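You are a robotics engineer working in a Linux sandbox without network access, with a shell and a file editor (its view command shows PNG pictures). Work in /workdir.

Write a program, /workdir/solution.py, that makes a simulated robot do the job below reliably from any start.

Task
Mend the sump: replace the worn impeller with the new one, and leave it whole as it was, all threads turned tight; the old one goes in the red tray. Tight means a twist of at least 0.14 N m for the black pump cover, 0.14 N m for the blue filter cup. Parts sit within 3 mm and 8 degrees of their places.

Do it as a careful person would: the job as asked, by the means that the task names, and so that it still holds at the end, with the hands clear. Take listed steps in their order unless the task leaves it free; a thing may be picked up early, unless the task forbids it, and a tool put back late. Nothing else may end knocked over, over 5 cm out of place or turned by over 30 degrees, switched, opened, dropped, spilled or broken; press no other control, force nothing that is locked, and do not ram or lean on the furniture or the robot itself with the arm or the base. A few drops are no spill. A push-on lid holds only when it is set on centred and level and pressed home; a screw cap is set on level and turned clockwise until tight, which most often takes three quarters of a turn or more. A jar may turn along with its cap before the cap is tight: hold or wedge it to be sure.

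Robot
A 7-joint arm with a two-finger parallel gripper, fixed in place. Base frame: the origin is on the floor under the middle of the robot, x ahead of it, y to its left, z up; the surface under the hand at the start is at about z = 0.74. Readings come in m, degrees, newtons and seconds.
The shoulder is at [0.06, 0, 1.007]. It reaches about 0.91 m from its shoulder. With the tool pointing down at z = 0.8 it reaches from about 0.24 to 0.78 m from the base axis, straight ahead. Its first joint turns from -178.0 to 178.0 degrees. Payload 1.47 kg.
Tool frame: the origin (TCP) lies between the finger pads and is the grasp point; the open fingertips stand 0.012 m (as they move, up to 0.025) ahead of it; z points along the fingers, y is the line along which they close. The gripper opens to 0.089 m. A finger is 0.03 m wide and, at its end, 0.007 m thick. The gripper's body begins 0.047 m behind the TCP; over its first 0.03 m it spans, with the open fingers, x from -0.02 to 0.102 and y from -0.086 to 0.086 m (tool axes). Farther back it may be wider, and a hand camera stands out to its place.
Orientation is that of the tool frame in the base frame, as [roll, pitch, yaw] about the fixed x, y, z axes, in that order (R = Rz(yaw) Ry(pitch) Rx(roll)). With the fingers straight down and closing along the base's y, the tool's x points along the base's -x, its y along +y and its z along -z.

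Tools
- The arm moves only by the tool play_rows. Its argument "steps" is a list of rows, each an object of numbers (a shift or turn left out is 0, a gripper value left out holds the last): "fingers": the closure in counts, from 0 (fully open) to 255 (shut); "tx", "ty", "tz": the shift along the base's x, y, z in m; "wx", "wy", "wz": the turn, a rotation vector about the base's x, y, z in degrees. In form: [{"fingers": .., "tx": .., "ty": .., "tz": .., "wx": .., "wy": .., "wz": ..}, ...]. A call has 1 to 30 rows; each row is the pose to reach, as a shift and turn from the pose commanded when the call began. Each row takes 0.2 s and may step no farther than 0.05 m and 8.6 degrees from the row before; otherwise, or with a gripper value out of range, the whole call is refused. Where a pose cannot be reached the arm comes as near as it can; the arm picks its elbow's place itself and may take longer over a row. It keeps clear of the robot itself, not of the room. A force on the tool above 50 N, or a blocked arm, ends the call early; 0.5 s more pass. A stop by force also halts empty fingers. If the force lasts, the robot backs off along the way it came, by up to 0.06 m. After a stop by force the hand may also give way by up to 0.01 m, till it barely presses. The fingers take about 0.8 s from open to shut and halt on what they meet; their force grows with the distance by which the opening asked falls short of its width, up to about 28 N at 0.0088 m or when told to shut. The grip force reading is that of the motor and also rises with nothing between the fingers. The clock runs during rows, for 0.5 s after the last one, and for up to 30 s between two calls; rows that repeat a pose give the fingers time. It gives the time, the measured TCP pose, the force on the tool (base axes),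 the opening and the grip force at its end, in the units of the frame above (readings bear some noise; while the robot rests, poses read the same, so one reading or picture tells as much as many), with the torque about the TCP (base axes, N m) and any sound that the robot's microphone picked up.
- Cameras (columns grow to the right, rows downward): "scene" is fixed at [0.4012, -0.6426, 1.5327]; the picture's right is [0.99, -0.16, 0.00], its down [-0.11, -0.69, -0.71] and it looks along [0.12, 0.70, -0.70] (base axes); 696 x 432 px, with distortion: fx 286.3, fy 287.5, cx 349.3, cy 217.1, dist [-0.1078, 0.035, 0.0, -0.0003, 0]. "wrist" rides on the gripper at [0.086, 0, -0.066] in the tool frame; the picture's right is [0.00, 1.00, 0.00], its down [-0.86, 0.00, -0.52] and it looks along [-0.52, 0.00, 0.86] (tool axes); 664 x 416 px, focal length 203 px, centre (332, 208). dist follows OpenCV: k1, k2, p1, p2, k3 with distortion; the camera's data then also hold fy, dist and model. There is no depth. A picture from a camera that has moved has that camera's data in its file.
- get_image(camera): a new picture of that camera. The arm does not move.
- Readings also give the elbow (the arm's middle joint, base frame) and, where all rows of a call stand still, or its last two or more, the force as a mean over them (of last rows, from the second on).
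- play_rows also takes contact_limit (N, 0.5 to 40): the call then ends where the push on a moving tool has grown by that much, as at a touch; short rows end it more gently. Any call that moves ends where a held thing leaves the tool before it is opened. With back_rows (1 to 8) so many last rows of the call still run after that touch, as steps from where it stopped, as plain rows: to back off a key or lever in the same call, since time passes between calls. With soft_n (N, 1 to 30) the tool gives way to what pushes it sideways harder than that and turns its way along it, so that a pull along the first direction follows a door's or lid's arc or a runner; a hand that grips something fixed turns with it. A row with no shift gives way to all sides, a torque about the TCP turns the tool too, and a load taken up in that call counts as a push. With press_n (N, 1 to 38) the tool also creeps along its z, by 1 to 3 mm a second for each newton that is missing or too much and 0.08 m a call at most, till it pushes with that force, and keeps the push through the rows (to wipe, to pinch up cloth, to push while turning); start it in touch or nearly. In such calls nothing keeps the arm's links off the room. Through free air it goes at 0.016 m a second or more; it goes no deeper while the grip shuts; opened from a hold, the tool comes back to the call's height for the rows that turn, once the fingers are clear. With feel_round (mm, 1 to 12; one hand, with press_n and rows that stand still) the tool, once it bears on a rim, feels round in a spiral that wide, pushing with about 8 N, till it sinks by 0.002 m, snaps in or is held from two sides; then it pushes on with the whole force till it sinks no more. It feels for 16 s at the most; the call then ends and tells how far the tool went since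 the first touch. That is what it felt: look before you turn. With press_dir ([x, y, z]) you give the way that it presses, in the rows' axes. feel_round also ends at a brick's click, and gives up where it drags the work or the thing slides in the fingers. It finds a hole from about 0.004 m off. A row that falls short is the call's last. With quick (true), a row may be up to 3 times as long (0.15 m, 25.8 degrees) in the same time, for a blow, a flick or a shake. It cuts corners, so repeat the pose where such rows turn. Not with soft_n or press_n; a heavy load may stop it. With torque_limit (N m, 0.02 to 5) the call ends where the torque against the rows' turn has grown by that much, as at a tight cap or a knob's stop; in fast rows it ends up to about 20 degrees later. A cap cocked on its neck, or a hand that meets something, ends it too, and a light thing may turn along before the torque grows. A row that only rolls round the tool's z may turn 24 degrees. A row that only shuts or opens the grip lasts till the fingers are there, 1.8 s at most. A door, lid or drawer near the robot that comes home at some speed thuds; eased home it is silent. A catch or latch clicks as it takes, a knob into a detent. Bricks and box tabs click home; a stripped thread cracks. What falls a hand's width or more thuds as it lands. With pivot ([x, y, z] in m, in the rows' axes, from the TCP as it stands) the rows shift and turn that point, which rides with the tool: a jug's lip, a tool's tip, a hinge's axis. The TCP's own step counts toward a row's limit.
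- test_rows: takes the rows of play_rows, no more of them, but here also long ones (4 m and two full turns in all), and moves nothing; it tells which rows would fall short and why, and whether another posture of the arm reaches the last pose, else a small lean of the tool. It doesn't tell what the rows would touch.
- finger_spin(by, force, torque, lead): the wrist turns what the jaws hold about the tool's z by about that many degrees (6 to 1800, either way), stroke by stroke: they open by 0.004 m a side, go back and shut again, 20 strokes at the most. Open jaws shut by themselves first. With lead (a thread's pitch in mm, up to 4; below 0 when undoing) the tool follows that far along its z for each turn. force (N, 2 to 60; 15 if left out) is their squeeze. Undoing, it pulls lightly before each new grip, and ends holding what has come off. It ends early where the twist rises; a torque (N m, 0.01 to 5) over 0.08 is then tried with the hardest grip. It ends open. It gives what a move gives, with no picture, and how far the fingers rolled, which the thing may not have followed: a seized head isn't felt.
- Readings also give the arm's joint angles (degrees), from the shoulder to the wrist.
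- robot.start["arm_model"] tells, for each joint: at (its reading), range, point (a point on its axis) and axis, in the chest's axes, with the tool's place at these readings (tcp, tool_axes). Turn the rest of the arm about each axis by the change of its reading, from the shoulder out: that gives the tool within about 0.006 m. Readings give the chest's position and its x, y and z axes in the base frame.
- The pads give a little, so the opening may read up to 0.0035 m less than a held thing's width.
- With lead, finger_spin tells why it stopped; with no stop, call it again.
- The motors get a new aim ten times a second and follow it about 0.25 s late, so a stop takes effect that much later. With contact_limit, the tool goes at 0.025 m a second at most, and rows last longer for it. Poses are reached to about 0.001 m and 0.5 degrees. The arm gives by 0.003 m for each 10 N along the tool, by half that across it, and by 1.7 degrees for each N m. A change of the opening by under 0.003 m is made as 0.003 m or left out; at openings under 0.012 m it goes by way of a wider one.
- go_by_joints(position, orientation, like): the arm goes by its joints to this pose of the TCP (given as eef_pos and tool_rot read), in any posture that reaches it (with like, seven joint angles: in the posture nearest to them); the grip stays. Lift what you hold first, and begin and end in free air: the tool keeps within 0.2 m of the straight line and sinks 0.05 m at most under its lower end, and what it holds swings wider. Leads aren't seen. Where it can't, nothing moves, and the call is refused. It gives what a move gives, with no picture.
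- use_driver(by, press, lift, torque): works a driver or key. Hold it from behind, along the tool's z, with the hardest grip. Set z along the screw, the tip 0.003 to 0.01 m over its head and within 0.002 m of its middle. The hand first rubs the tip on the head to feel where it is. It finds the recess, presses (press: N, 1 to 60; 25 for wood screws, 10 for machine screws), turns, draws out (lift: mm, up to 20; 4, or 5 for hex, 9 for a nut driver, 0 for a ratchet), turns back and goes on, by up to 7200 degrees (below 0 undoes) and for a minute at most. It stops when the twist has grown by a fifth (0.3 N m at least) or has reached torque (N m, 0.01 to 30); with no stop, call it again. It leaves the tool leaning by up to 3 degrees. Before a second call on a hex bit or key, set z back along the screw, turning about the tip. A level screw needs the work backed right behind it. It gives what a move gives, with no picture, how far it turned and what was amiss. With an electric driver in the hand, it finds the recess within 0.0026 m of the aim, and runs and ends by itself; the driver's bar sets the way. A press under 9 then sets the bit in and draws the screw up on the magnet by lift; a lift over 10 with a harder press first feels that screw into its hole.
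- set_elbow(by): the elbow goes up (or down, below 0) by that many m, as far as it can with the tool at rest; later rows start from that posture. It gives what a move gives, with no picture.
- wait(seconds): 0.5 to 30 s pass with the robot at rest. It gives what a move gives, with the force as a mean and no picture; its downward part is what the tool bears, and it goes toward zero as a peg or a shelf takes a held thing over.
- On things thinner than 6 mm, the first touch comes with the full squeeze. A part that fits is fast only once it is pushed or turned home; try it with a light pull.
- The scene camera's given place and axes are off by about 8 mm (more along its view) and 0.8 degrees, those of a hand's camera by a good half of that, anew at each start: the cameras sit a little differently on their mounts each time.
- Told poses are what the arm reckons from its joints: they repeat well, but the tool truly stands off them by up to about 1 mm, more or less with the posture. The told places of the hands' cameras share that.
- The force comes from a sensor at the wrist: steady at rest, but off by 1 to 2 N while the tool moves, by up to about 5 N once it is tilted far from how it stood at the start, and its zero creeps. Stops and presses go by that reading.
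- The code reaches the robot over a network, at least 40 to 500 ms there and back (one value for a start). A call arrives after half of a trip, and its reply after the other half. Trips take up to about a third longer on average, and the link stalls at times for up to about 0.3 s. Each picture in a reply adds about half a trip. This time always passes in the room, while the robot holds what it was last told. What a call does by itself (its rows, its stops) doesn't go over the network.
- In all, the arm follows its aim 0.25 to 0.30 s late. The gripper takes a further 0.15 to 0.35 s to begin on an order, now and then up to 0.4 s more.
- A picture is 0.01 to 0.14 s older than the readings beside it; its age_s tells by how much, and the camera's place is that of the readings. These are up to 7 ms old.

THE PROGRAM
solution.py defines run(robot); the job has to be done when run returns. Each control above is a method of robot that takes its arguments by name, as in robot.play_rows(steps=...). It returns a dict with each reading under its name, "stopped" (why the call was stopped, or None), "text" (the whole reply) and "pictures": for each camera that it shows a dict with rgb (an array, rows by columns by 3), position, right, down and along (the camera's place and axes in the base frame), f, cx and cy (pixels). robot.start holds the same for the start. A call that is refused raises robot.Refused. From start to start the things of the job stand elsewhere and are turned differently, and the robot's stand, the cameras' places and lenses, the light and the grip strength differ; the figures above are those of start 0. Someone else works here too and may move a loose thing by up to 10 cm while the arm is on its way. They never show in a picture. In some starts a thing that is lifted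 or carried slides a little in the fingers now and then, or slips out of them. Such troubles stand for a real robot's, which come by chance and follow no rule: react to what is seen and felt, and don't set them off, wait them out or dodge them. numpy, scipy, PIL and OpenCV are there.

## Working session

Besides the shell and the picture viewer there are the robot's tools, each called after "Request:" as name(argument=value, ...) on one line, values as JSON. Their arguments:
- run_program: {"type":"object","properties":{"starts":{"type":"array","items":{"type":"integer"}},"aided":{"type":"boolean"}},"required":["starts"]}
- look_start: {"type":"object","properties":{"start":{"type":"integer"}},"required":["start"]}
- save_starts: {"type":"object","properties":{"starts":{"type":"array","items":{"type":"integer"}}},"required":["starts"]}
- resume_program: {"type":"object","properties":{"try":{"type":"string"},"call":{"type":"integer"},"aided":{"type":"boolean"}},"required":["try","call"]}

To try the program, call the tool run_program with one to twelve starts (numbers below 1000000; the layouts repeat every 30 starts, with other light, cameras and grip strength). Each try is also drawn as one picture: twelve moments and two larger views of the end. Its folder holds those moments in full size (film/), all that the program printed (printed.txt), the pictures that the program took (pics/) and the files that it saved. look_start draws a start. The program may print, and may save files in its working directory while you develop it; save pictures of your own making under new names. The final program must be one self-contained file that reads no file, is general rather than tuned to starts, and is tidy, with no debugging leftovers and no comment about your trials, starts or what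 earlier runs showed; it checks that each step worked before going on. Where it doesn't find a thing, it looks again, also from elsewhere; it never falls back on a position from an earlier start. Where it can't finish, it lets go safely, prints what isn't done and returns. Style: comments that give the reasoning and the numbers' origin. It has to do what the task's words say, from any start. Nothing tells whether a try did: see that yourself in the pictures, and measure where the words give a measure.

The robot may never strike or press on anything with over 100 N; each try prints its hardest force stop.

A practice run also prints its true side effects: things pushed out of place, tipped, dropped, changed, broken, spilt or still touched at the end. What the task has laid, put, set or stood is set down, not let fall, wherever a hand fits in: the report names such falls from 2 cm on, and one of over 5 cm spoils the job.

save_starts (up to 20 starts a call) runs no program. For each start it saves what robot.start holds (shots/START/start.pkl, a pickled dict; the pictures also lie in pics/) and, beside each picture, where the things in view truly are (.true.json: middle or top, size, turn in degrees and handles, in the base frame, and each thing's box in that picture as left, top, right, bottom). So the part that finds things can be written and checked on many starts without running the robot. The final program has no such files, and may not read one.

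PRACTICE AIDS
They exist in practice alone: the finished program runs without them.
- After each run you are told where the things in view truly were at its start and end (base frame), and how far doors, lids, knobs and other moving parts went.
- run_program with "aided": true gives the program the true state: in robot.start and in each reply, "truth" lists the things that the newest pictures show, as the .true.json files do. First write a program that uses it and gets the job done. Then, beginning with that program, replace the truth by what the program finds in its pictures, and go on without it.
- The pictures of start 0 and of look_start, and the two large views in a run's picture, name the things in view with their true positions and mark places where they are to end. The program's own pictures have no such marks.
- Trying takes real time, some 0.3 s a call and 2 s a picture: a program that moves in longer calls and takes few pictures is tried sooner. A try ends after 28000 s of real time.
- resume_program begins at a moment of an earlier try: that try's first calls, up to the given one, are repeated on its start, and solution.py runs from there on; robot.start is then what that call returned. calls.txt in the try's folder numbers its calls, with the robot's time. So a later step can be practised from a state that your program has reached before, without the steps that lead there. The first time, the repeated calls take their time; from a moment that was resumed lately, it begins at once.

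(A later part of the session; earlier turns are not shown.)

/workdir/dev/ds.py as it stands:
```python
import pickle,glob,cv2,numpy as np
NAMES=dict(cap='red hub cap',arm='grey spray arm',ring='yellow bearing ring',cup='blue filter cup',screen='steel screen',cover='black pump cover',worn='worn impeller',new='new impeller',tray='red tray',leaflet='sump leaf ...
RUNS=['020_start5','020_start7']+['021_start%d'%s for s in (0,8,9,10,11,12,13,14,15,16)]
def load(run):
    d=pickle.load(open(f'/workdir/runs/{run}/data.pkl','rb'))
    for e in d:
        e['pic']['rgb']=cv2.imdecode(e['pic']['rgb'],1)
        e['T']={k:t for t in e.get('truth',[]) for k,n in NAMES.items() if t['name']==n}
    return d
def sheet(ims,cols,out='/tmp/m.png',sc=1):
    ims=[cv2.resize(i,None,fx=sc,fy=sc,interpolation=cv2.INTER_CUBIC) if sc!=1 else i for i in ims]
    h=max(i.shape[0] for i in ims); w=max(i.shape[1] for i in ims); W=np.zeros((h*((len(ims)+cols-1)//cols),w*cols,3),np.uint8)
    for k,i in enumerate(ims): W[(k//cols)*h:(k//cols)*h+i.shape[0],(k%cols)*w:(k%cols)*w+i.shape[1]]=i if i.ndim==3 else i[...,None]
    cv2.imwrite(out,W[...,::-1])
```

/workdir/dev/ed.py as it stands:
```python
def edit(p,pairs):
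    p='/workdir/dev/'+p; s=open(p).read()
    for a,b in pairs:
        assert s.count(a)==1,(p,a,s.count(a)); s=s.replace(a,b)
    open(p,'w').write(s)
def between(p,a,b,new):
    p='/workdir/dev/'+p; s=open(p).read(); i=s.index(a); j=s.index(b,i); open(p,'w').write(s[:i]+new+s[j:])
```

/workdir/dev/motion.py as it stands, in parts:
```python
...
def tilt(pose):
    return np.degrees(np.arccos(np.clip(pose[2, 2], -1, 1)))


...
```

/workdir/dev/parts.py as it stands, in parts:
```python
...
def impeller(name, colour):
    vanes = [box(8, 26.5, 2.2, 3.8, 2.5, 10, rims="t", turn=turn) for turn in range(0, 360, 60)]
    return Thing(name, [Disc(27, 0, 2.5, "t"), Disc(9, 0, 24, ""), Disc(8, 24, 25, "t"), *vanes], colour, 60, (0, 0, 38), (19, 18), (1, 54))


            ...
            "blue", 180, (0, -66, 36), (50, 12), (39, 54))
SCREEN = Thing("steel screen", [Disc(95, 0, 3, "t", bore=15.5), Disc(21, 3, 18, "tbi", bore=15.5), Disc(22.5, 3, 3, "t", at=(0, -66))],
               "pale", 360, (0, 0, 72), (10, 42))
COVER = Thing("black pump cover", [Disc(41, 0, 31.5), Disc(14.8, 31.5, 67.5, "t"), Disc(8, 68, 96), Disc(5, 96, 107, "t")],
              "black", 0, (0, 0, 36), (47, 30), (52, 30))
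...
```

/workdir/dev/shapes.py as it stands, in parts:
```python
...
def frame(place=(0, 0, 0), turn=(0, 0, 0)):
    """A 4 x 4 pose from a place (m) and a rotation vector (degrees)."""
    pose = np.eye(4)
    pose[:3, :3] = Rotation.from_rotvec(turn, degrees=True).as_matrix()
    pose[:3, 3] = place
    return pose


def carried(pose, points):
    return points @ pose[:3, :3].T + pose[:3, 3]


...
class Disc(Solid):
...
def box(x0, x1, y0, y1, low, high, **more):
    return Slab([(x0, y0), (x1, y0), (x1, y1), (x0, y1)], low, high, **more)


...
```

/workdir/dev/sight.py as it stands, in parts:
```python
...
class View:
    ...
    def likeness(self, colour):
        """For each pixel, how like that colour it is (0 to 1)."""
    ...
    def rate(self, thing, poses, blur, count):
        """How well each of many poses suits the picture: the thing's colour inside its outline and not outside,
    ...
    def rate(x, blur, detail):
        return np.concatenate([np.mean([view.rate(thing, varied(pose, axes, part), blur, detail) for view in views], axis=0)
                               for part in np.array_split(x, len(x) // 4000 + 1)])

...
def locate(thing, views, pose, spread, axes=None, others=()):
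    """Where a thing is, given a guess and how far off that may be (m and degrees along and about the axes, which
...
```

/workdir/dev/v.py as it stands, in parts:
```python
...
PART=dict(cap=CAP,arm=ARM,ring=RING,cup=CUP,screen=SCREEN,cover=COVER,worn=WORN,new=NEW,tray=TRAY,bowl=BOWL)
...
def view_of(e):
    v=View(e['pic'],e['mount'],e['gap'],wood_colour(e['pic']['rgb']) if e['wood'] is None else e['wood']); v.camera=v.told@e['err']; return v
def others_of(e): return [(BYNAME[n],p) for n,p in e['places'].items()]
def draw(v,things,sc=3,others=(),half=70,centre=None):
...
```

Request:
run_program(starts=[3,4,6,8,9,10,11,12], aided=true)

```text
start 3: the program ran to its end; ended at 304 s after 116 calls; force stops 0; side effects: none; picture: runs/026_start3/film.png
truly, at the start (base frame, m): new impeller middle [0.463, -0.126, 0.752], turned -121.0 degrees; steel screen middle [0.65, -0.21, 0.821], turned -90.0 degrees; yellow bearing ring middle [0.65, -0.21, 0.85], turned -90.0 degrees; grey spray arm middle [0.65, -0.21, 0.864], turned -90.0 degrees; black pump cover middle [0.65, -0.21, 0.83], turned -90.0 degrees; blue filter cup middle [0.584, -0.21, 0.805], turned -90.0 degrees; red hub cap middle [0.65, -0.21, 0.882], turned -90.0 degrees; sump tray top [0.76, 0.09, 0.744], turned -90.0 degrees
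truly, at the end (base frame, m): new impeller middle [0.463, -0.126, 0.752], turned -121.0 degrees; steel screen middle [0.651, -0.21, 0.821], turned -90.0 degrees; yellow bearing ring middle [0.65, -0.21, 0.85], turned -90.0 degrees; grey spray arm middle [0.621, -0.209, 0.839], turned -90.0 degrees; black pump cover middle [0.65, -0.21, 0.83], turned -90.0 degrees; blue filter cup middle [0.584, -0.21, 0.805], turned -90.0 degrees; red hub cap middle [0.43, -0.269, 0.748], turned -92.0 degrees; sump tray top [0.76, 0.09, 0.744], turned -90.0 degrees; red tray middle [0.76, 0.09, 0.752], turned -90.0 degrees
The red hub cap left the fingers.
The grey spray arm left the fingers.
Trouble: the grey spray arm is not where it was.
Trouble: the grey spray arm is not where it was.
Trouble: the grey spray arm is not where it was.
Trouble: the grey spray arm is not where it was.
Trouble: the grey spray arm is not where it was.
Giving up: the grey spray arm is not where it was. Not done: taking off the grey spray arm; taking off the yellow bearing ring; taking off the blue filter cup; taking off the steel screen; taking off the black pump cover; laying the worn impeller in the red tray; fitting the new impeller; fitting the black pump cover; fitting the steel screen; fitting the blue filter cup; fitting the yellow bearing ring; fitting the grey spray arm; fitting the red hub cap and pressing it home.

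start 4: the program ran to its end; ended at 543 s after 235 calls; force stops 0; side effects: none; picture: runs/026_start4/film.png
truly, at the start (base frame, m): new impeller middle [0.607, -0.344, 0.752], turned 100.0 degrees; steel screen middle [0.65, -0.06, 0.821], turned -90.0 degrees; yellow bearing ring middle [0.65, -0.06, 0.85], turned -90.0 degrees; grey spray arm middle [0.65, -0.06, 0.864], turned -90.0 degrees; black pump cover middle [0.65, -0.06, 0.83], turned -90.0 degrees; blue filter cup middle [0.584, -0.06, 0.805], turned -90.0 degrees; red hub cap middle [0.65, -0.06, 0.882], turned -90.0 degrees; sump tray top [0.76, 0.24, 0.744], turned -90.0 degrees
truly, at the end (base frame, m): new impeller middle [0.607, -0.344, 0.752], turned 100.0 degrees; steel screen middle [0.49, 0.29, 0.749], turned -90.0 degrees; yellow bearing ring middle [0.608, 0.199, 0.746], turned -109.0 degrees; grey spray arm middle [0.47, -0.24, 0.748], turned -90.0 degrees; black pump cover middle [0.674, -0.089, 0.807], turned -113.0 degrees; blue filter cup middle [0.46, 0.1, 0.769], turned -91.0 degrees; red hub cap middle [0.43, -0.01, 0.748], turned -90.0 degrees; worn impeller middle [0.65, -0.06, 0.79], turned -90.0 degrees; sump tray top [0.76, 0.24, 0.744], turned -90.0 degrees
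The blue filter cup left the fingers.
The steel screen left the fingers.
The black pump cover left the fingers.
Trouble: the black pump cover is not where it was.
Trouble: the black pump cover is not where it was.
Trouble: the black pump cover is not where it was.
Trouble: the black pump cover is not where it was.
Trouble: the black pump cover is not where it was.
Giving up: the black pump cover is not where it was. Not done: taking off the black pump cover; laying the worn impeller in the red tray; fitting the new impeller; fitting the black pump cover; fitting the steel screen; fitting the blue filter cup; fitting the yellow bearing ring; fitting the grey spray arm; fitting the red hub cap and pressing it home.

start 6: the program ran to its end; ended at 526 s after 239 calls; force stops 0; side effects: none; picture: runs/026_start6/film.png
truly, at the start (base frame, m): new impeller middle [0.439, -0.143, 0.752], turned 126.0 degrees; steel screen middle [0.65, -0.16, 0.821], turned -90.0 degrees; yellow bearing ring middle [0.65, -0.16, 0.85], turned -90.0 degrees; grey spray arm middle [0.65, -0.16, 0.864], turned -90.0 degrees; black pump cover middle [0.65, -0.16, 0.83], turned -90.0 degrees; blue filter cup middle [0.584, -0.16, 0.805], turned -90.0 degrees; red hub cap middle [0.65, -0.16, 0.882], turned -90.0 degrees; sump tray top [0.76, 0.14, 0.744], turned -90.0 degrees
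truly, at the end (base frame, m): new impeller middle [0.434, -0.141, 0.752], turned 136.0 degrees; steel screen middle [0.3, -0.27, 0.749], turned -90.0 degrees; yellow bearing ring middle [0.6, 0.059, 0.746], turned -60.0 degrees; grey spray arm middle [0.47, -0.391, 0.748], turned -90.0 degrees; black pump cover middle [0.666, -0.138, 0.808], turned -165.0 degrees; blue filter cup middle [0.4, -0.029, 0.769], turned -89.0 degrees; red hub cap middle [0.5, 0.01, 0.748], turned -88.0 degrees; worn impeller middle [0.65, -0.16, 0.79], turned -90.0 degrees; sump tray top [0.76, 0.14, 0.744], turned -90.0 degrees; red tray middle [0.76, 0.14, 0.752], turned -90.0 degrees
The red hub cap left the fingers.
The grey spray arm left the fingers.
Trouble: the grey spray arm is not where it was.
The black pump cover left the fingers.
Trouble: the black pump cover is not where it was.
Trouble: the black pump cover is not where it was.
Trouble: the black pump cover is not where it was.
Trouble: the black pump cover is not where it was.
Trouble: the black pump cover is not where it was.
Giving up: the black pump cover is not where it was. Not done: taking off the black pump cover; laying the worn impeller in the red tray; fitting the new impeller; fitting the black pump cover; fitting the steel screen; fitting the blue filter cup; fitting the yellow bearing ring; fitting the grey spray arm; fitting the red hub cap and pressing it home.

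start 8: the program ran to its end; ended at 671 s after 295 calls; force stops 0; side effects: none; picture: runs/026_start8/film.png
truly, at the start (base frame, m): new impeller middle [0.464, -0.358, 0.752], turned -115.0 degrees; steel screen middle [0.65, -0.26, 0.821], turned -90.0 degrees; yellow bearing ring middle [0.65, -0.26, 0.85], turned -90.0 degrees; grey spray arm middle [0.65, -0.26, 0.864], turned -90.0 degrees; black pump cover middle [0.65, -0.26, 0.83], turned -90.0 degrees; blue filter cup middle [0.584, -0.26, 0.805], turned -90.0 degrees; red hub cap middle [0.65, -0.26, 0.882], turned -90.0 degrees; sump tray top [0.76, 0.04, 0.744], turned -90.0 degrees
truly, at the end (base frame, m): new impeller middle [0.464, -0.358, 0.752], turned -115.0 degrees; steel screen middle [0.56, 0.17, 0.749], turned -90.0 degrees; yellow bearing ring middle [0.609, -0.04, 0.746], turned -75.0 degrees; grey spray arm middle [0.36, -0.26, 0.748], turned -90.0 degrees; black pump cover middle [0.36, -0.52, 0.794], turned -94.0 degrees; blue filter cup middle [0.496, -0.009, 0.769], turned -91.0 degrees; red hub cap middle [0.48, -0.109, 0.748], turned -90.0 degrees; worn impeller middle [0.658, -0.243, 0.803], turned -85.0 degrees; sump tray top [0.76, 0.04, 0.744], turned -90.0 degrees; red tray middle [0.76, 0.04, 0.752], turned -90.0 degrees
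The yellow bearing ring left the fingers.
The blue filter cup left the fingers.
The steel screen left the fingers.
The black pump cover left the fingers.
The worn impeller left the fingers.
Trouble: the worn impeller is not where it was.
Trouble: the worn impeller is not where it was.
Trouble: the worn impeller is not where it was.
Trouble: the worn impeller is not where it was.
Trouble: the worn impeller is not where it was.
Giving up: the worn impeller is not where it was. Not done: laying the worn impeller in the red tray; fitting the new impeller; fitting the black pump cover; fitting the steel screen; fitting the blue filter cup; fitting the yellow bearing ring; fitting the grey spray arm; fitting the red hub cap and pressing it home.

start 9: the program ran to its end; ended at 654 s after 294 calls; force stops 0; side effects: none; picture: runs/026_start9/film.png
truly, at the start (base frame, m): new impeller middle [0.677, -0.372, 0.752], turned -10.0 degrees; steel screen middle [0.65, -0.21, 0.821], turned -90.0 degrees; grey spray arm middle [0.65, -0.21, 0.864], turned -90.0 degrees; black pump cover middle [0.65, -0.21, 0.83], turned -90.0 degrees; blue filter cup middle [0.584, -0.21, 0.805], turned -90.0 degrees; red hub cap middle [0.65, -0.21, 0.882], turned -90.0 degrees; sump tray top [0.76, 0.09, 0.744], turned -90.0 degrees
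truly, at the end (base frame, m): new impeller middle [0.65, -0.21, 0.79], turned -90.0 degrees; steel screen middle [0.301, -0.248, 0.749], turned -90.0 degrees; yellow bearing ring middle [0.62, 0.012, 0.746], turned -90.0 degrees; grey spray arm middle [0.47, -0.368, 0.748], turned -90.0 degrees; black pump cover middle [0.532, 0.117, 0.767], turned 127.0 degrees; blue filter cup middle [0.499, -0.038, 0.769], turned -90.0 degrees; red hub cap middle [0.44, -0.129, 0.748], turned -90.0 degrees; worn impeller middle [0.759, 0.09, 0.756], turned 8.0 degrees; sump tray top [0.76, 0.09, 0.744], turned -90.0 degrees; red tray middle [0.76, 0.09, 0.752], turned -90.0 degrees
The worn impeller left the fingers.
Trouble: the new impeller has moved.
The black pump cover left the fingers.
Trouble: the black pump cover is not where it was.
Trouble: the black pump cover is not where it was.
Trouble: the black pump cover is not where it was.
Trouble: the black pump cover is not where it was.
Trouble: the black pump cover is not where it was.
Giving up: the black pump cover is not where it was. Not done: fitting the black pump cover; fitting the steel screen; fitting the blue filter cup; fitting the yellow bearing ring; fitting the grey spray arm; fitting the red hub cap and pressing it home.

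start 10: the program ran to its end; ended at 642 s after 260 calls; force stops 0; side effects: none; picture: runs/026_start10/film.png
truly, at the start (base frame, m): new impeller middle [0.449, -0.365, 0.752], turned 160.0 degrees; steel screen middle [0.65, -0.31, 0.821], turned -90.0 degrees; yellow bearing ring middle [0.65, -0.31, 0.85], turned -90.0 degrees; grey spray arm middle [0.65, -0.31, 0.864], turned -90.0 degrees; black pump cover middle [0.65, -0.31, 0.83], turned -90.0 degrees; blue filter cup middle [0.584, -0.31, 0.805], turned -90.0 degrees; red hub cap middle [0.65, -0.31, 0.882], turned -90.0 degrees; sump tray top [0.76, -0.01, 0.744], turned -90.0 degrees
truly, at the end (base frame, m): new impeller middle [0.589, -0.305, 0.788], turned -83.0 degrees; steel screen middle [0.56, 0.121, 0.749], turned -90.0 degrees; yellow bearing ring middle [0.61, -0.09, 0.746], turned -75.0 degrees; grey spray arm middle [0.411, -0.12, 0.748], turned -90.0 degrees; black pump cover middle [0.32, -0.341, 0.794], turned -90.0 degrees; blue filter cup middle [0.42, -0.481, 0.769], turned -89.0 degrees; red hub cap middle [0.51, -0.13, 0.748], turned -90.0 degrees; worn impeller middle [0.76, -0.01, 0.756], turned -1.0 degrees; sump tray top [0.76, -0.01, 0.744], turned -90.0 degrees; red tray middle [0.76, -0.01, 0.752], turned -90.0 degrees
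The worn impeller left the fingers.
The new impeller left the fingers.
Trouble: the new impeller is not where it was.
Trouble: the new impeller has moved.
Trouble: the new impeller has moved.
Trouble: the new impeller has moved.
Trouble: the new impeller has moved.
Giving up: the new impeller has moved. Not done: fitting the new impeller; fitting the black pump cover; fitting the steel screen; fitting the blue filter cup; fitting the yellow bearing ring; fitting the grey spray arm; fitting the red hub cap and pressing it home.

start 11: the program crashed; ended at 1335 s after 688 calls; force stops 0; side effects: none; picture: runs/026_start11/film.png
truly, at the start (base frame, m): new impeller middle [0.473, -0.306, 0.752], turned 13.0 degrees; steel screen middle [0.65, -0.31, 0.821], turned -90.0 degrees; yellow bearing ring middle [0.65, -0.31, 0.85], turned -90.0 degrees; grey spray arm middle [0.65, -0.31, 0.864], turned -90.0 degrees; black pump cover middle [0.65, -0.31, 0.83], turned -90.0 degrees; blue filter cup middle [0.584, -0.31, 0.805], turned -90.0 degrees; red hub cap middle [0.65, -0.31, 0.882], turned -90.0 degrees; sump tray top [0.76, -0.01, 0.744], turned -90.0 degrees
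truly, at the end (base frame, m): steel screen middle [0.65, -0.31, 0.821], turned -89.0 degrees; yellow bearing ring middle [0.649, -0.31, 0.85], turned -77.0 degrees; grey spray arm middle [0.65, -0.31, 0.864], turned -91.0 degrees; black pump cover middle [0.65, -0.31, 0.83], turned -57.0 degrees; blue filter cup middle [0.584, -0.31, 0.805], turned -88.0 degrees; red hub cap middle [0.518, -0.124, 0.753], turned 89.0 degrees; worn impeller middle [0.76, -0.01, 0.756], turned 0.0 degrees; sump tray top [0.76, -0.01, 0.744], turned -90.0 degrees; red tray middle [0.76, -0.01, 0.752], turned -90.0 degrees
The steel screen left the fingers.
The worn impeller left the fingers.
The new impeller left the fingers.
The black pump cover left the fingers.
black pump cover: turned by 355 degrees to 0.26 N m
The steel screen left the fingers.
The blue filter cup left the fingers.
The blue filter cup left the fingers.
blue filter cup: turned by 357 degrees to 0.26 N m
The yellow bearing ring left the fingers.
The grey spray arm left the fingers.
The red hub cap left the fingers.
Trouble: the way was not free (out of reach).
Trouble: the way was not free (out of reach).
Trouble: the way was not free (out of reach).
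Trouble: the way was not free (out of reach).
Trouble: the way was not free (out of reach).
Giving up: the way was not free (out of reach). Not done: fitting the red hub cap and pressing it home.
Traceback (most recent call last):
  File "solution.py", line 1140, in run
    try: _run(_Spy(robot))
         ~~~~^^^^^^^^^^^^^
  File "solution.py", line 1098, in run
    job.stand_clear()
    ~~~~~~~~~~~~~~~^^
  File "solution.py", line 1085, in stand_clear
    self.retreat()
    ~~~~~~~~~~~~^^
  File "solution.py", line 719, in retreat
    self.travel(within_reach([*self.arm.stance[:2], self.bench + 0.25, self.arm.stance[3], 0, 0]))
    ~~~~~~~~~~~^^^^^^^^^^^^^^^^^^^^^^^^^^^^^^^^^^^^^^^^^^^^^^^^^^^^^^^^^^^^^^^^^^^^^^^^^^^^^^^^^^^
  File "solution.py", line 737, in travel
    raise Trouble(f"the way was not free ({why})")
<run_path>.Trouble: the way was not free (out of reach)

start 12: the program ran to its end; ended at 285 s after 116 calls; force stops 0; side effects: none; picture: runs/026_start12/film.png
truly, at the start (base frame, m): new impeller middle [0.571, -0.378, 0.752], turned 53.0 degrees; steel screen middle [0.65, -0.16, 0.821], turned -90.0 degrees; grey spray arm middle [0.65, -0.16, 0.864], turned -90.0 degrees; black pump cover middle [0.65, -0.16, 0.83], turned -90.0 degrees; blue filter cup middle [0.584, -0.16, 0.805], turned -90.0 degrees; red hub cap middle [0.65, -0.16, 0.882], turned -90.0 degrees; sump tray top [0.76, 0.14, 0.744], turned -90.0 degrees
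truly, at the end (base frame, m): new impeller middle [0.571, -0.378, 0.752], turned 53.0 degrees; steel screen middle [0.65, -0.16, 0.821], turned -90.0 degrees; yellow bearing ring middle [0.6, 0.059, 0.746], turned -75.0 degrees; grey spray arm middle [0.43, -0.221, 0.748], turned -90.0 degrees; black pump cover middle [0.65, -0.16, 0.83], turned -90.0 degrees; blue filter cup middle [0.399, 0.029, 0.769], turned 121.0 degrees; red hub cap middle [0.5, 0.009, 0.748], turned -90.0 degrees; sump tray top [0.76, 0.14, 0.744], turned -90.0 degrees
The blue filter cup left the fingers.
Giving up: it found no way there; nothing moved. Not done: taking off the blue filter cup; taking off the steel screen; taking off the black pump cover; laying the worn impeller in the red tray; fitting the new impeller; fitting the black pump cover; fitting the steel screen; fitting the blue filter cup; fitting the yellow bearing ring; fitting the grey spray arm; fitting the red hub cap and pressing it home.
```

```bash
for d in /workdir/runs/026_*; do echo "== $(basename $d)"; grep -h " ! \|left the tool\|blocked\|thud\|crack\|50 N" $d/events.txt | grep -v forced | cut -c1-110 | head -16; done
```

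```text
== 026_start10
[166 378] ! DROP worn impeller fall 0.026 [0.007 0.019 0.062]
[207 470] ! DROP new impeller fall 0.015 [-0.073 -0.02   0.095]
[218 498] ! put_on the new impeller is not where it was
[227 532] ! put_on the new impeller has moved
[237 566] ! put_on the new impeller has moved
[247 599] ! put_on the new impeller has moved
[257 633] ! put_on the new impeller has moved
== 026_start11
[115 225] ! DROP steel screen fall 0.032 [-0.143  0.314  0.03 ]
[188 373] ! DROP worn impeller fall 0.015 [0.014 0.038 0.065]
[245 481] ! DROP new impeller fall 0.018 [-0.027  0.001  0.062]
[313 629] ! DROP black pump cover fall 0.031 [-0.236 -0.14   0.073]
[409 810] ! DROP steel screen fall 0.055 [ 0.    -0.     0.158]
[453 898] ! DROP blue filter cup fall 0.050 [-0.112 -0.054  0.095]
[468 931]     {} row 2: the held thing left the tool; the commanded pose is n [] [0.4654, -0.3664, 0.8099] [-0
[468 931] ! park stopped in row 2: the held thing left the tool; the commanded pose is now the measured one
[468 931] ! put_on stopped in row 2: the held thing left the tool; the commanded pose is now the measured one
[574 1117] ! DROP yellow bearing ring fall 0.026 [-0.    -0.     0.158]
[617 1197]     {} row 3: the held thing left the tool; the commanded pose is n [] [0.3869, -0.245, 0.7807] [0.
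[617 1197] ! put_on stopped in row 3: the held thing left the tool; the commanded pose is now the measured one
[655 1270] ! DROP red hub cap fall 0.015 [-0.    -0.     0.158]
[683 1330] ! put_on the way was not free (out of reach)
[683 1330] ! press_cap the way was not free (out of reach)
[684 1331] ! put_on the way was not free (out of reach)
== 026_start12
[92 218] ! DROP blue filter cup fall 0.028 [-0.236  0.176  0.026]
== 026_start3
[35 86] ! DROP red hub cap fall 0.015 [-0.016 -0.004  0.158]
[68 156] ! DROP grey spray arm fall 0.015 [-0.046  0.001  0.158]
[78 181] ! take_off the grey spray arm is not where it was
[88 212] ! take_off the grey spray arm is not where it was
[96 240] ! take_off the grey spray arm is not where it was
[106 269] ! take_off the grey spray arm is not where it was
[115 299] ! take_off the grey spray arm is not where it was
== 026_start4
[91 194] ! DROP blue filter cup fall 0.045 [-0.148  0.119  0.029]
[124 269] ! DROP steel screen fall 0.048 [-0.062  0.135  0.098]
[184 399] ! DROP black pump cover fall 0.015 [-0.077 -0.016  0.095]
[198 435] ! take_off the black pump cover is not where it was
[207 461] ! take_off the black pump cover is not where it was
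[216 487] ! take_off the black pump cover is not where it was
[226 515] ! take_off the black pump cover is not where it was
[234 539] ! take_off the black pump cover is not where it was
== 026_start6
[36 79] ! DROP red hub cap fall 0.015 [-0.012  0.013  0.158]
[69 142] ! DROP grey spray arm fall 0.015 [-0.029 -0.037  0.156]
[79 162] ! take_off the grey spray arm is not where it was
[189 391] ! DROP black pump cover fall 0.032 [-0.032  0.062  0.095]
[202 422] ! take_off the black pump cover is not where it was
[210 445] ! take_off the black pump cover is not where it was
[218 468] ! take_off the black pump cover is not where it was
[226 490] ! take_off the black pump cover is not where it was
[238 522] ! take_off the black pump cover is not where it was
== 026_start8
[60 117] ! DROP yellow bearing ring fall 0.053 [-0.013  0.073  0.098]
[106 208] ! DROP blue filter cup fall 0.031 [-0.131  0.195  0.029]
[143 289] ! DROP steel screen fall 0.031 [-0.073  0.354  0.072]
[190 390] ! DROP black pump cover fall 0.032 [-0.202 -0.181  0.031]
[235 496]     {} row 6: the held thing left the tool; the commanded pose is n [] [0.6782, -0.1828, 0.8746] [-0
[235 496] ! discard stopped in row 6: the held thing left the tool; the commanded pose is now the measured one
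[250 535] ! discard the worn impeller is not where it was
[260 565] ! discard the worn impeller is not where it was
[272 599] ! discard the worn impeller is not where it was
[284 634] ! discard the worn impeller is not where it was
[294 667] ! discard the worn impeller is not where it was
== 026_start9
[161 342] ! DROP worn impeller fall 0.016 [0.09  0.246 0.042]
[210 437] ! put_on the new impeller has moved
[246 514] ! DROP black pump cover fall 0.015 [-0.028  0.073  0.095]
[257 541] ! put_on the black pump cover is not where it was
[267 568] ! put_on the black pump cover is not where it was
[275 593] ! put_on the black pump cover is not where it was
[285 624] ! put_on the black pump cover is not where it was
[293 650] ! put_on the black pump cover is not where it was
```

```bash
cd /workdir; cat > dev/cases.py <<'E'
exec(open('/workdir/dev/v.py').read())
import re,glob
KEY={n:k for k,n in NAMES.items()}
def cases(prefix):
    """(run, key, the three views' entries) for every fall"""
    out=[]
    for run in sorted(glob.glob(f'/workdir/runs/{prefix}_*')):
        r=run.split('/')[-1]; d=load(r); calls=[int(m) for m in re.findall(r'\[(\d+) \d+\] (?:! DROP|    \{.*left the tool)',open(run+'/events.txt').read())]
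        names=re.findall(r'The (.*) left the fingers',open(run+'/printed.txt').read())
        for c,n in zip(calls,names):
            es=[e for e in d if e['call']>c][:3]
            if len(es)==3: out.append((r,KEY[n],es))
    return out
def truth(es,k):
    return next((e['T'][k] for e in es if k in e['T']),None)
E
python3 - <<'E'
exec(open('/workdir/dev/cases.py').read())
ims=[]
for i,(r,k,es) in enumerate(cases('026')):
    t=truth(es,k); g=carried(es[0]['places'][NAMES[k]],PART[k].middle)
    print(i,r,k,es[0]['call'],t and (t['tilt'],t['centre'],((np.array(t['centre'])-g)*1e3).round().tolist()))
    if t and t['tilt']>2:
        for e in es: ims.append(draw(view_of(e),[],sc=1,half=100,centre=t['centre'])); cv2.putText(ims[-1],str(i),(2,14),0,.5,(255,255,0))
sheet(ims,6)
E
```

```text
0 026_start10 worn 172 (0, [0.65, -0.31, 0.79], [-7.0, -19.0, -24.0])
1 026_start10 new 211 (180, [0.589, -0.305, 0.788], [13.0, 25.0, -59.0])
2 026_start11 screen 119 (0, [0.513, -0.009, 0.749], [7.0, -13.0, -30.0])
3 026_start11 worn 194 (14, [0.689, -0.265, 0.795], [25.0, 7.0, -22.0])
4 026_start11 new 249 (0, [0.608, -0.309, 0.8], [-14.0, 0.0, -14.0])
5 026_start11 cover 317 (36, [0.439, -0.457, 0.807], [25.0, -7.0, -59.0])
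6 026_start11 screen 413 (0, [0.65, -0.31, 0.821], [0.0, -0.0, -86.0])
7 026_start11 cup 457 (80, [0.458, -0.375, 0.765], [-79.0, -11.0, -98.0])
8 026_start11 cup 473 (80, [0.462, -0.342, 0.765], [3.0, 37.0, -21.0])
9 026_start11 ring 578 (0, [0.65, -0.31, 0.85], [0.0, -0.0, -54.0])
10 026_start11 arm 621 (0, [0.38, -0.244, 0.748], [-7.0, 1.0, -14.0])
11 026_start11 cap 659 (2, [0.633, -0.288, 0.88], [-17.0, 22.0, -26.0])
12 026_start12 cup 97 (80, [0.385, 0.022, 0.765], [-29.0, 6.0, -30.0])
13 026_start3 cap 39 (0, [0.65, -0.21, 0.883], [17.0, 5.0, -24.0])
14 026_start3 arm 72 (90, [0.621, -0.209, 0.839], [18.0, 1.0, -68.0])
15 026_start4 cup 95 (0, [0.464, 0.095, 0.769], [-38.0, 37.0, -28.0])
16 026_start4 screen 128 (27, [0.583, 0.099, 0.792], [-5.0, 25.0, -54.0])
17 026_start4 cover 191 (119, [0.674, -0.089, 0.807], [101.0, -13.0, -81.0])
18 026_start6 cap 40 (0, [0.65, -0.16, 0.883], [11.0, -13.0, -23.0])
19 026_start6 arm 73 (0, [0.482, -0.292, 0.748], [-139.0, -95.0, -156.0])
20 026_start6 cover 196 (109, [0.666, -0.138, 0.808], [48.0, -40.0, -80.0])
21 026_start8 ring 64 (0, [0.64, -0.199, 0.821], [3.0, -12.0, -23.0])
22 026_start8 cup 113 (0, [0.536, -0.079, 0.769], [17.0, -13.0, -30.0])
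23 026_start8 screen 147 (0, [0.582, 0.083, 0.749], [6.0, -10.0, -73.0])
24 026_start8 cover 195 (0, [0.461, -0.483, 0.794], [14.0, -41.0, -31.0])
25 026_start8 worn 241 (7, [0.658, -0.243, 0.803], [-21.0, -60.0, -45.0])
26 026_start9 worn 165 (0, [0.732, -0.016, 0.752], [-9.0, -50.0, -43.0])
27 026_start9 cover 250 (116, [0.532, 0.117, 0.767], [-91.0, 256.0, -122.0])
```

View /tmp/m.png

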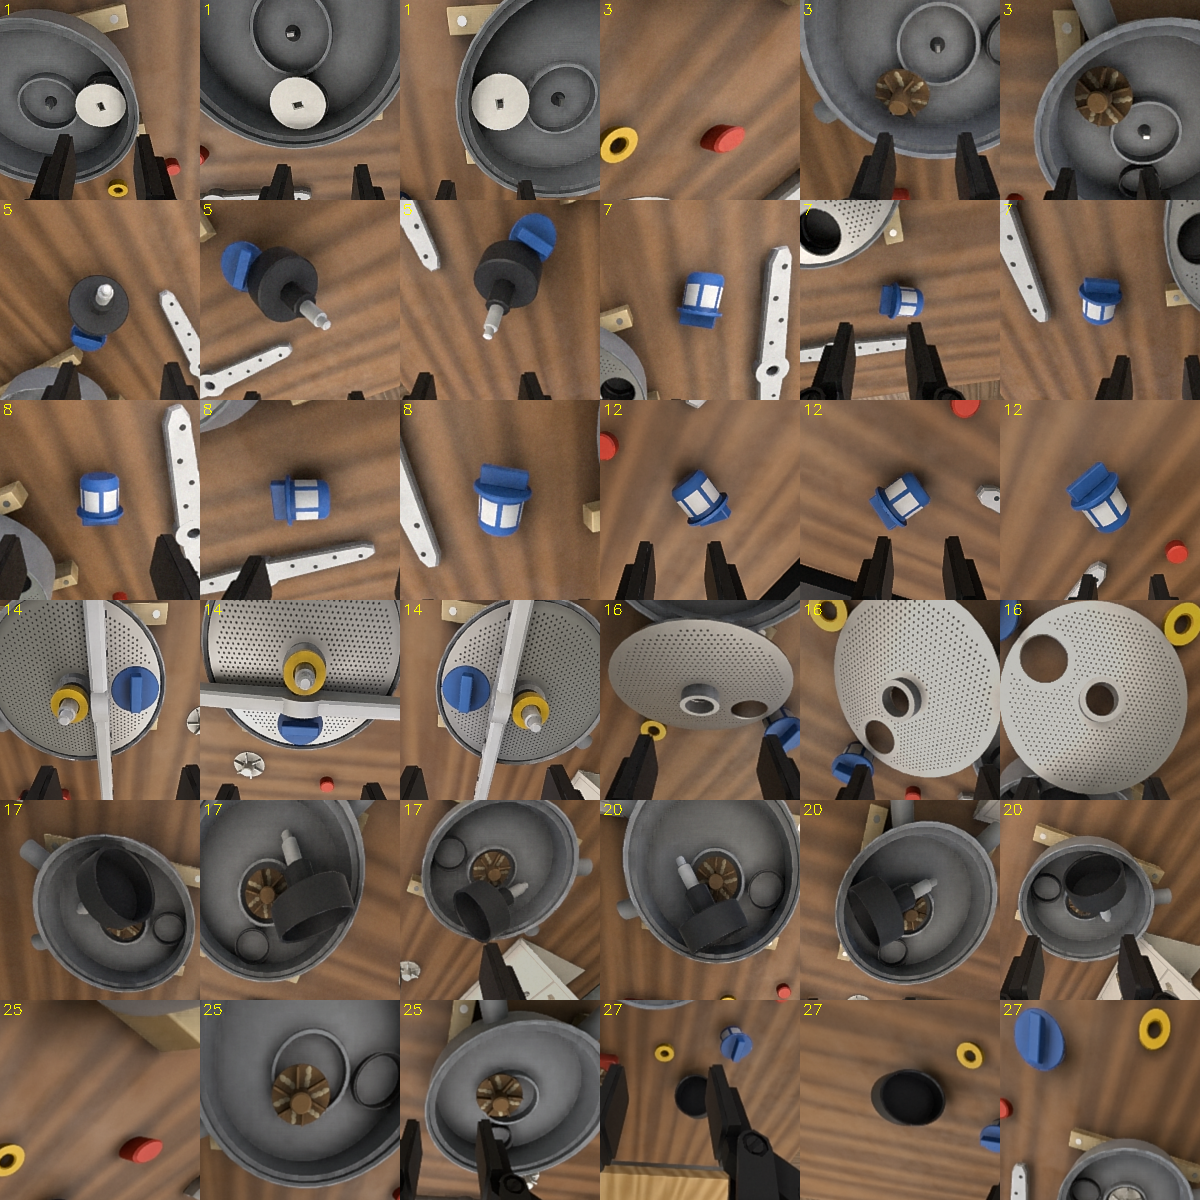

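```bash
cd /workdir; python3 - <<'E'
exec(open('dev/ed.py').read())
edit('cases.py',[("            es=[e for e in d if e['call']>c][:3]","            es=[e for e in d if e['call']>c][KEY[n]=='worn':][:3]")])
edit('parts.py',[('Disc(27, 0, 2.5, "t"), Disc(9, 0, 24, "")','Disc(27, 0, 2.5), box(-3.5, 3.5, -2.5, 2.5, 0, 1, rims="b"), Disc(9, 0, 24, "")'),
('[Disc(41, 0, 31.5), Disc(14.8','[Disc(41, 0, 31.5), Disc(36.5, 0, 1, "b"), Disc(14.8'),
('Disc(95, 0, 3, "t", bore=15.5)','Disc(95, 0, 3, "t", bore=15.5)')])
E
cat > dev/t5.py <<'E'
exec(open('/workdir/dev/cases.py').read())
import time,sys,pickle
ims=[]; G={}
for i,(r,k,es) in enumerate(cases('026')):
    t=truth(es,k)
    if t['tilt']<2: continue
    T=PART[k]; V=[view_of(e) for e in es]; O=[(a,b) for a,b in others_of(es[0]) if a is not T]; best=(0,)
    for yaw in range(0,360,90):
        g=frame(t['centre'],(0,0,yaw+t['yaw']))@frame(turn=(t['tilt'],0,0))@frame(-T.middle)
        p,q=locate(T,V,g,[.012,.012,.012,20,20,50] if T.period else [.012,.012,.012,50,50,50],others=O)
        if T.period in(60,180,360) and k!='arm': p,q=locate(T,V,p,[.004,.004,.004,4,4,T.period/2],axes=p@frame(T.middle),others=O)
        if q>best[0]: best=(q,p)
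    q,p=best; G[r,es[0]['call']]=p
    print(i,k,'tilt',t['tilt'],'%.0f q %.2f'%(tilt(p),q),((carried(p,T.middle)-t['centre'])*1e3).round(),'rate',np.round([v.rate(T,p[None],2.5,60)[0] for v in V],2),flush=True)
    if i in (1,7,14,17,20,25,27,3):
        for v in V: ims.append(draw(v,[(T,p)],sc=2,half=50,others=O))
sheet(ims,6)
E
time python3 dev/t5.py
```

```text
1 new tilt 180 180 q 0.81 [-0.  1.  0.] rate [1.18 1.22 1.22]
3 worn tilt 14 13 q 0.55 [-0.  0. -0.] rate [1.02 0.88 0.98]
5 cover tilt 36 36 q 0.67 [ 0.  1. -1.] rate [1.42 1.58 1.62]
7 cup tilt 80 74 q 0.51 [-1.  2. -2.] rate [1.35 1.48 1.6 ]
8 cup tilt 80 80 q 0.49 [ 0.  0. -0.] rate [1.37 1.3  1.53]
11 cap tilt 2 1 q 0.71 [1. 0. 1.] rate [2.21 2.17 2.32]
12 cup tilt 80 79 q 0.49 [-0.  0. -0.] rate [1.26 1.31 1.57]
14 arm tilt 90 91 q 0.46 [-0. -1.  0.] rate [1.69 1.16 1.69]
16 screen tilt 27 27 q 0.80 [ 0. -0. -1.] rate [1.93 2.09 2.06]
17 cover tilt 119 120 q 0.55 [ 0. -1. -2.] rate [1.25 1.28 1.31]
20 cover tilt 109 109 q 0.55 [-0.  1. -1.] rate [0.97 1.09 1.29]
25 worn tilt 7 8 q 0.52 [-0. -0. -1.] rate [1.   0.87 0.72]
27 cover tilt 116 111 q 0.61 [1. 0. 3.] rate [1.23 1.52 0.  ]
real	2m29.411s
user	4m12.389s
sys	0m4.874s
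```

View /tmp/m.png

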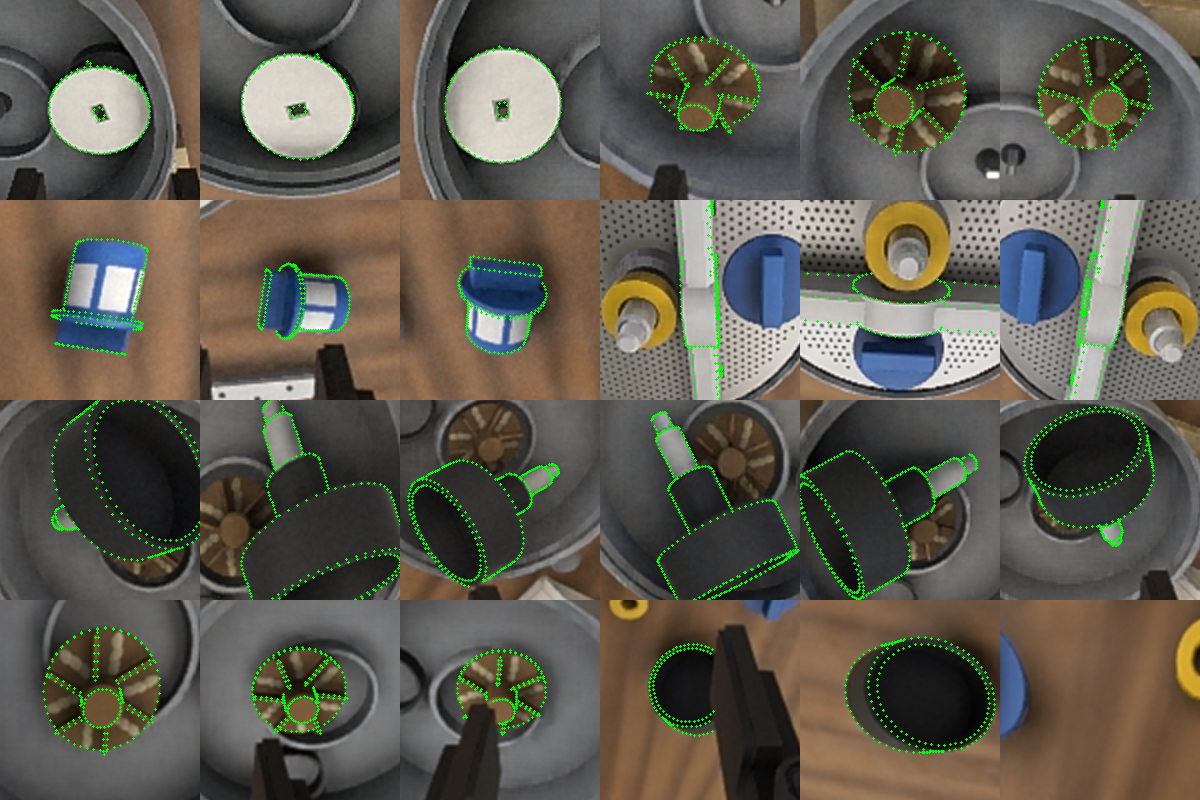

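```bash
cd /workdir; grep -A40 "DROP red" runs/026_start11/events.txt | grep -v "^\[.*> \|loc" | cut -c1-230 | head -12; tail -22 runs/026_start11/joints.txt | head -16 | cut -c1-135; echo; grep -A14 "DROP" runs/026_start12/events.txt | cut -c1-170|tail -12; tail -9 runs/026_start12/joints.txt | cut -c1-135
```

```text
[655 1270] ! DROP red hub cap fall 0.015 [-0.    -0.     0.158]
[655 1270] ! put_on forced
[655 1270] ! press_cap forced
[663 1281] < plan_grip [   0.6185   -0.2911    0.8978 -164.159    11.6391  -50.2328    0.026 ] 
[674 1311]     {'contact_limit': 3.5} row 10: touch; the commanded pose now lies on the row's line [] [0.4942, -0.1253, 0.7671] [0.5, -0.5, 0.4]
[681 1323]     {} None ['out of reach, approached as far as the arm can: row 4 (row 4: joint 6, 7 at its end (1 is at the shoulder); short by 0.001 m and 5.0 degrees)'] [0.5153, -0.1314, 0.899] [0.7, -1.2, -0.3]
[683 1330]     {} None ['out of reach, approached as far as the arm can: row 2 (row 2: joint 6, 7 at its end (1 is at the shoulder); short by 0.008 m and 0.0 degrees)'] [0.5145, -0.1302, 0.9087] [0.8, -0.9, -0.4]
[683 1330] ! put_on the way was not free (out of reach)
[683 1330] ! press_cap the way was not free (out of reach)
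[684 1331]     {} None ['out of reach, approached as far as the arm can: row 2 (row 2: joint 6, 7 at its end (1 is at the shoulder); short by 0.019 m and 0.0 degrees)'] [0.5131, -0.1294, 0.917] [0.7, -0.9, -0.3]
[684 1331] ! put_on the way was not free (out of reach)
[684 1331] ! press_cap the way was not free (out of reach)
660 play_rows [-29.5, 43.5, 3.6, 53.3, -2.6, 83.1, -24.0] [0.6494, -0.3097, 0.9741] [179.8, -0.2, -2.6] [0.7, -0.8, -0.6] [0.12, 0.11, 
662 play_rows [-36.9, 44.7, 18.0, 52.7, -12.7, 84.0, -114.7] [0.6492, -0.3107, 0.9745] [179.8, 0.2, 92.2] [0.1, -0.6, -0.7] [0.11, 0.01
664 play_rows [-39.6, 22.8, 8.6, 97.1, 21.7, 43.4, -7.9] [0.6332, -0.3005, 0.9505] [-159.4, -16.3, -40.9] [0.2, -0.7, -0.1] [0.12, 0.03
665 play_rows [-41.4, 18.7, 7.0, 112.5, 75.5, 35.0, 68.3] [0.6185, -0.2908, 0.9284] [-176.5, 51.3, -162.3] [0.7, -0.8, -0.2] [0.12, 0.0
667 play_rows [-41.2, 19.1, 7.0, 111.9, 75.2, 34.9, 68.7] [0.6217, -0.2914, 0.9286] [-176.4, 51.3, -162.3] [0.6, -0.6, -0.6] [0.12, -0.
668 play_rows [-44.2, 22.4, 10.7, 112.0, 78.4, 32.8, 63.6] [0.6212, -0.2912, 0.898] [-176.4, 51.3, -162.3] [0.3, -0.4, 0.1] [0.07, 0.03
669 play_rows [-44.2, 22.4, 10.6, 112.0, 78.4, 32.8, 63.6] [0.6211, -0.2913, 0.8985] [-176.4, 51.3, -162.3] [0.6, -0.8, 1.2] [0.08, 0.0
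671 play_rows [-43.7, 19.5, 9.8, 112.1, 74.9, 34.0, 68.3] [0.6209, -0.2915, 0.9255] [-176.4, 51.3, -162.3] [0.7, -0.5, -0.4] [0.09, 0.0
672 play_rows [-16.6, 13.3, -3.5, 144.4, 164.7, 32.2, -151.1] [0.5111, -0.1482, 0.7862] [-154.0, -49.0, -43.4] [0.9, -0.2, -0.2] [0.05,
673 play_rows [3.4, 11.8, -19.2, 149.9, 173.7, 36.3, -175.6] [0.4936, -0.1254, 0.7819] [176.1, -54.8, -8.8] [0.6, -0.3, -0.5] [0.04, 0.
674 play_rows [3.3, 15.1, -18.8, 149.5, 173.8, 39.0, -174.7] [0.4942, -0.1253, 0.7671] [176.3, -54.8, -8.9] [0.5, -0.5, 0.4] [0.08, 0.0
675 play_rows [3.3, 15.1, -18.8, 149.5, 173.8, 39.0, -174.7] [0.4942, -0.1253, 0.7671] [176.3, -54.8, -8.9] [0.7, -0.7, 0.0] [0.09, 0.0
676 play_rows [12.6, 6.5, -28.5, 149.9, 172.9, 30.8, -175.3] [0.4943, -0.1253, 0.8095] [176.3, -54.8, -8.9] [1.0, -0.4, -0.5] [0.06, 0.
677 play_rows [-40.4, 39.2, 40.9, 82.3, 153.5, -68.4, -89.8] [0.5161, -0.1304, 0.8998] [179.9, -0.1, -86.3] [0.1, -0.6, -0.3] [0.09, 0.
679 play_rows [-51.5, 48.3, 63.3, 84.4, 136.3, -74.4, -173.4] [0.5157, -0.1318, 0.8991] [-179.8, 0.0, 9.2] [0.5, -0.9, -0.2] [0.14, 0.0
681 play_rows [-58.3, 73.6, 95.1, 89.3, 106.2, -94.7, -175.1] [0.5153, -0.1314, 0.899] [179.9, -0.4, 27.6] [0.7, -1.2, -0.3] [0.18, 0.1

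[92 218] ! take_off forced
[93 220] > take_off blue filter cup
[101 237]   loc cup 3 sp 0.003 q 0.06 [0.5843, -0.1603, 0.8046] yaw -89.1 tilt 0.0 d [0.4, -1.0, -0.2] err [199.3, -182.3, 39.6] y -113.0 t 80 0.9s
[101 237]   loc cup 3 sp 0.13 q 0.15 [0.3811, 0.0277, 0.7688] yaw -123.7 tilt 0.0 d [-32.5, 11.8, 0.0] err [-3.9, 5.7, 3.9] y -113.0 t 80 2.9s
[101 237]   loc cup 3 sp 0.05 q 0.23 [0.3925, 0.0149, 0.7536] yaw -115.1 tilt 33.4 d [-21.1, -1.1, -28.5] err [7.5, -7.1, -11.4] y -113.0 t 80 2.3s
[101 237]   loc cup 3 sp 0.13 q 0.45 [0.3845, 0.0226, 0.7628] yaw -108.1 tilt 75.9 d [-29.1, 6.6, -19.3] err [-0.5, 0.6, -2.2] y -113.0 t 80 5.5s
[101 237] > plan_grip blue filter cup
[101 237] < plan_grip [  0.3707   0.0329   0.7839 154.5257 -16.2858 -15.0487   0.054 ] 
[103 251]   loc cup 1 sp 0.006 q 0.50 [0.3856, 0.0218, 0.7628] yaw -106.8 tilt 75.9 d [1.1, -0.8, 0.0] err [0.6, -0.2, -2.2] y -113.0 t 80 0.3s
[107 260]   loc cup 1 sp 0.008 q 0.59 [0.3876, 0.0213, 0.7626] yaw -111.8 tilt 78.0 d [2.0, -0.5, -0.3] err [1.6, -0.7, -2.4] y -113.0 t 80 0.4s
[107 260] > park
[111 275]     {'contact_limit': 3.5} row 17: touch; the commanded pose now lies on the row's line ['out of reach, approached as far as the arm can: row 16 (row 16: joint 
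106 play_rows [-33.6, -13.5, 44.8, 167.5, -43.1, 13.2, -103.0] [0.3718, 0.0324, 0.7838] [-171.6, 20.6, 157.4] [-0.3, 0.1, -0.1] [-0.01,
108 play_rows [-22.0, -17.8, 35.8, 168.6, -31.4, 16.6, -112.8] [0.3718, 0.032, 0.8014] [-171.6, 20.6, 157.3] [-0.4, 0.1, -0.4] [0.0, -0
109 play_rows [46.2, -27.5, -55.9, 171.7, -156.0, 24.6, 99.6] [0.3814, 0.0294, 0.8143] [147.4, -36.0, 48.8] [-0.4, -0.1, -0.7] [0.01, -
110 play_rows [53.1, -39.8, -76.9, 175.5, -171.3, 33.0, 125.5] [0.3835, 0.0286, 0.8174] [176.8, -54.9, 9.4] [-0.5, 0.1, -0.9] [0.0, -0.
111 play_rows [45.8, -85.0, -130.6, 175.3, -175.9, 42.8, 58.1] [0.385, 0.028, 0.791] [177.5, -55.0, 8.9] [-1.2, 1.0, 2.2] [-0.01, -0.13
112 play_rows [46.2, -85.0, -130.1, 175.2, -175.1, 43.3, 57.8] [0.3859, 0.0273, 0.7901] [177.0, -54.6, 9.3] [-0.5, 0.2, 0.0] [-0.02, -0
113 play_rows [39.9, -84.5, -118.4, 180.5, -160.5, 43.9, 52.7] [0.385, 0.0269, 0.8347] [177.1, -54.6, 9.3] [-0.2, 0.4, -0.3] [-0.04, -0
114 play_rows [89.2, -71.0, -53.8, 135.1, -50.3, 99.3, 46.5] [0.3848, 0.0266, 0.9895] [-179.7, 0.2, 7.6] [-0.1, 0.0, -0.6] [0.01, -0.02
115 play_rows [89.2, -71.0, -53.9, 135.1, -50.4, 99.3, 46.5] [0.3851, 0.0264, 0.9892] [-179.7, 0.2, 7.5] [-0.2, 0.1, -0.5] [0.0, -0.03,
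```

```bash
cd /workdir; grep -A12 "DROP red" runs/026_start11/events.txt | grep "loc" | cut -c1-170; python3 - <<'E'
exec(open('/workdir/dev/cases.py').read())
d=load('026_start11'); ims=[]
for e in d[-7:]:
    if 'cap' in e['T']: ims.append(draw(view_of(e),[],sc=4,half=30,centre=e['T']['cap']['centre']))
for i,(r,k,es) in enumerate(cases('026')):
    if i in (3,25):
        v=view_of(es[0]); ims.append(cv2.resize(np.dstack([v.likeness('brown')*255]*3).astype(np.uint8),(384,240)))
    if i in (17,): v=view_of(es[1]); ims.append(cv2.resize(np.dstack([v.likeness('black')*255]*3).astype(np.uint8),(384,240)))
sheet(ims,3)
E
```

```text
[663 1281]   loc cap 3 sp 0.003 q 0.06 [0.6498, -0.3075, 0.8825] yaw -90.3 tilt 0.0 d [0.1, 2.3, 1.3] err [16.8, -19.5, 2.5] y -90.0 t 2 0.7s
[663 1281]   loc cap 3 sp 0.13 q 0.00 [0.6496, -0.3099, 0.7482] yaw -90.3 tilt 0.0 d [0.0, 0.0, 0.0] err [16.6, -21.9, -131.8] y -90.0 t 2 0.3s
[663 1281]   loc cap 3 sp 0.05 q 0.70 [0.6337, -0.2877, 0.8808] yaw -90.2 tilt 1.8 d [-15.9, 22.2, 53.6] err [0.7, 0.3, 0.8] y -90.0 t 2 2.0s
[663 1281]   loc cap 3 sp 0.13 q 0.79 [0.6338, -0.2876, 0.8778] yaw -90.2 tilt 177.3 d [-15.8, 22.2, 50.6] err [0.8, 0.4, -2.2] y -90.0 t 2 2.0s
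[666 1295]   loc cap 1 sp 0.006 q 0.41 [0.6361, -0.2876, 0.8778] yaw -90.2 tilt 177.3 d [2.3, 0.0, 0.0] err [3.1, 0.4, -2.2] y -90.0 t 2 0.3s
[670 1301]   loc cap 1 sp 0.008 q 0.65 [0.6365, -0.2884, 0.8788] yaw -90.2 tilt 178.5 d [0.4, -0.8, 1.0] err [3.5, 0.6, -2.2] y -90.0 t 2 0.3s
```

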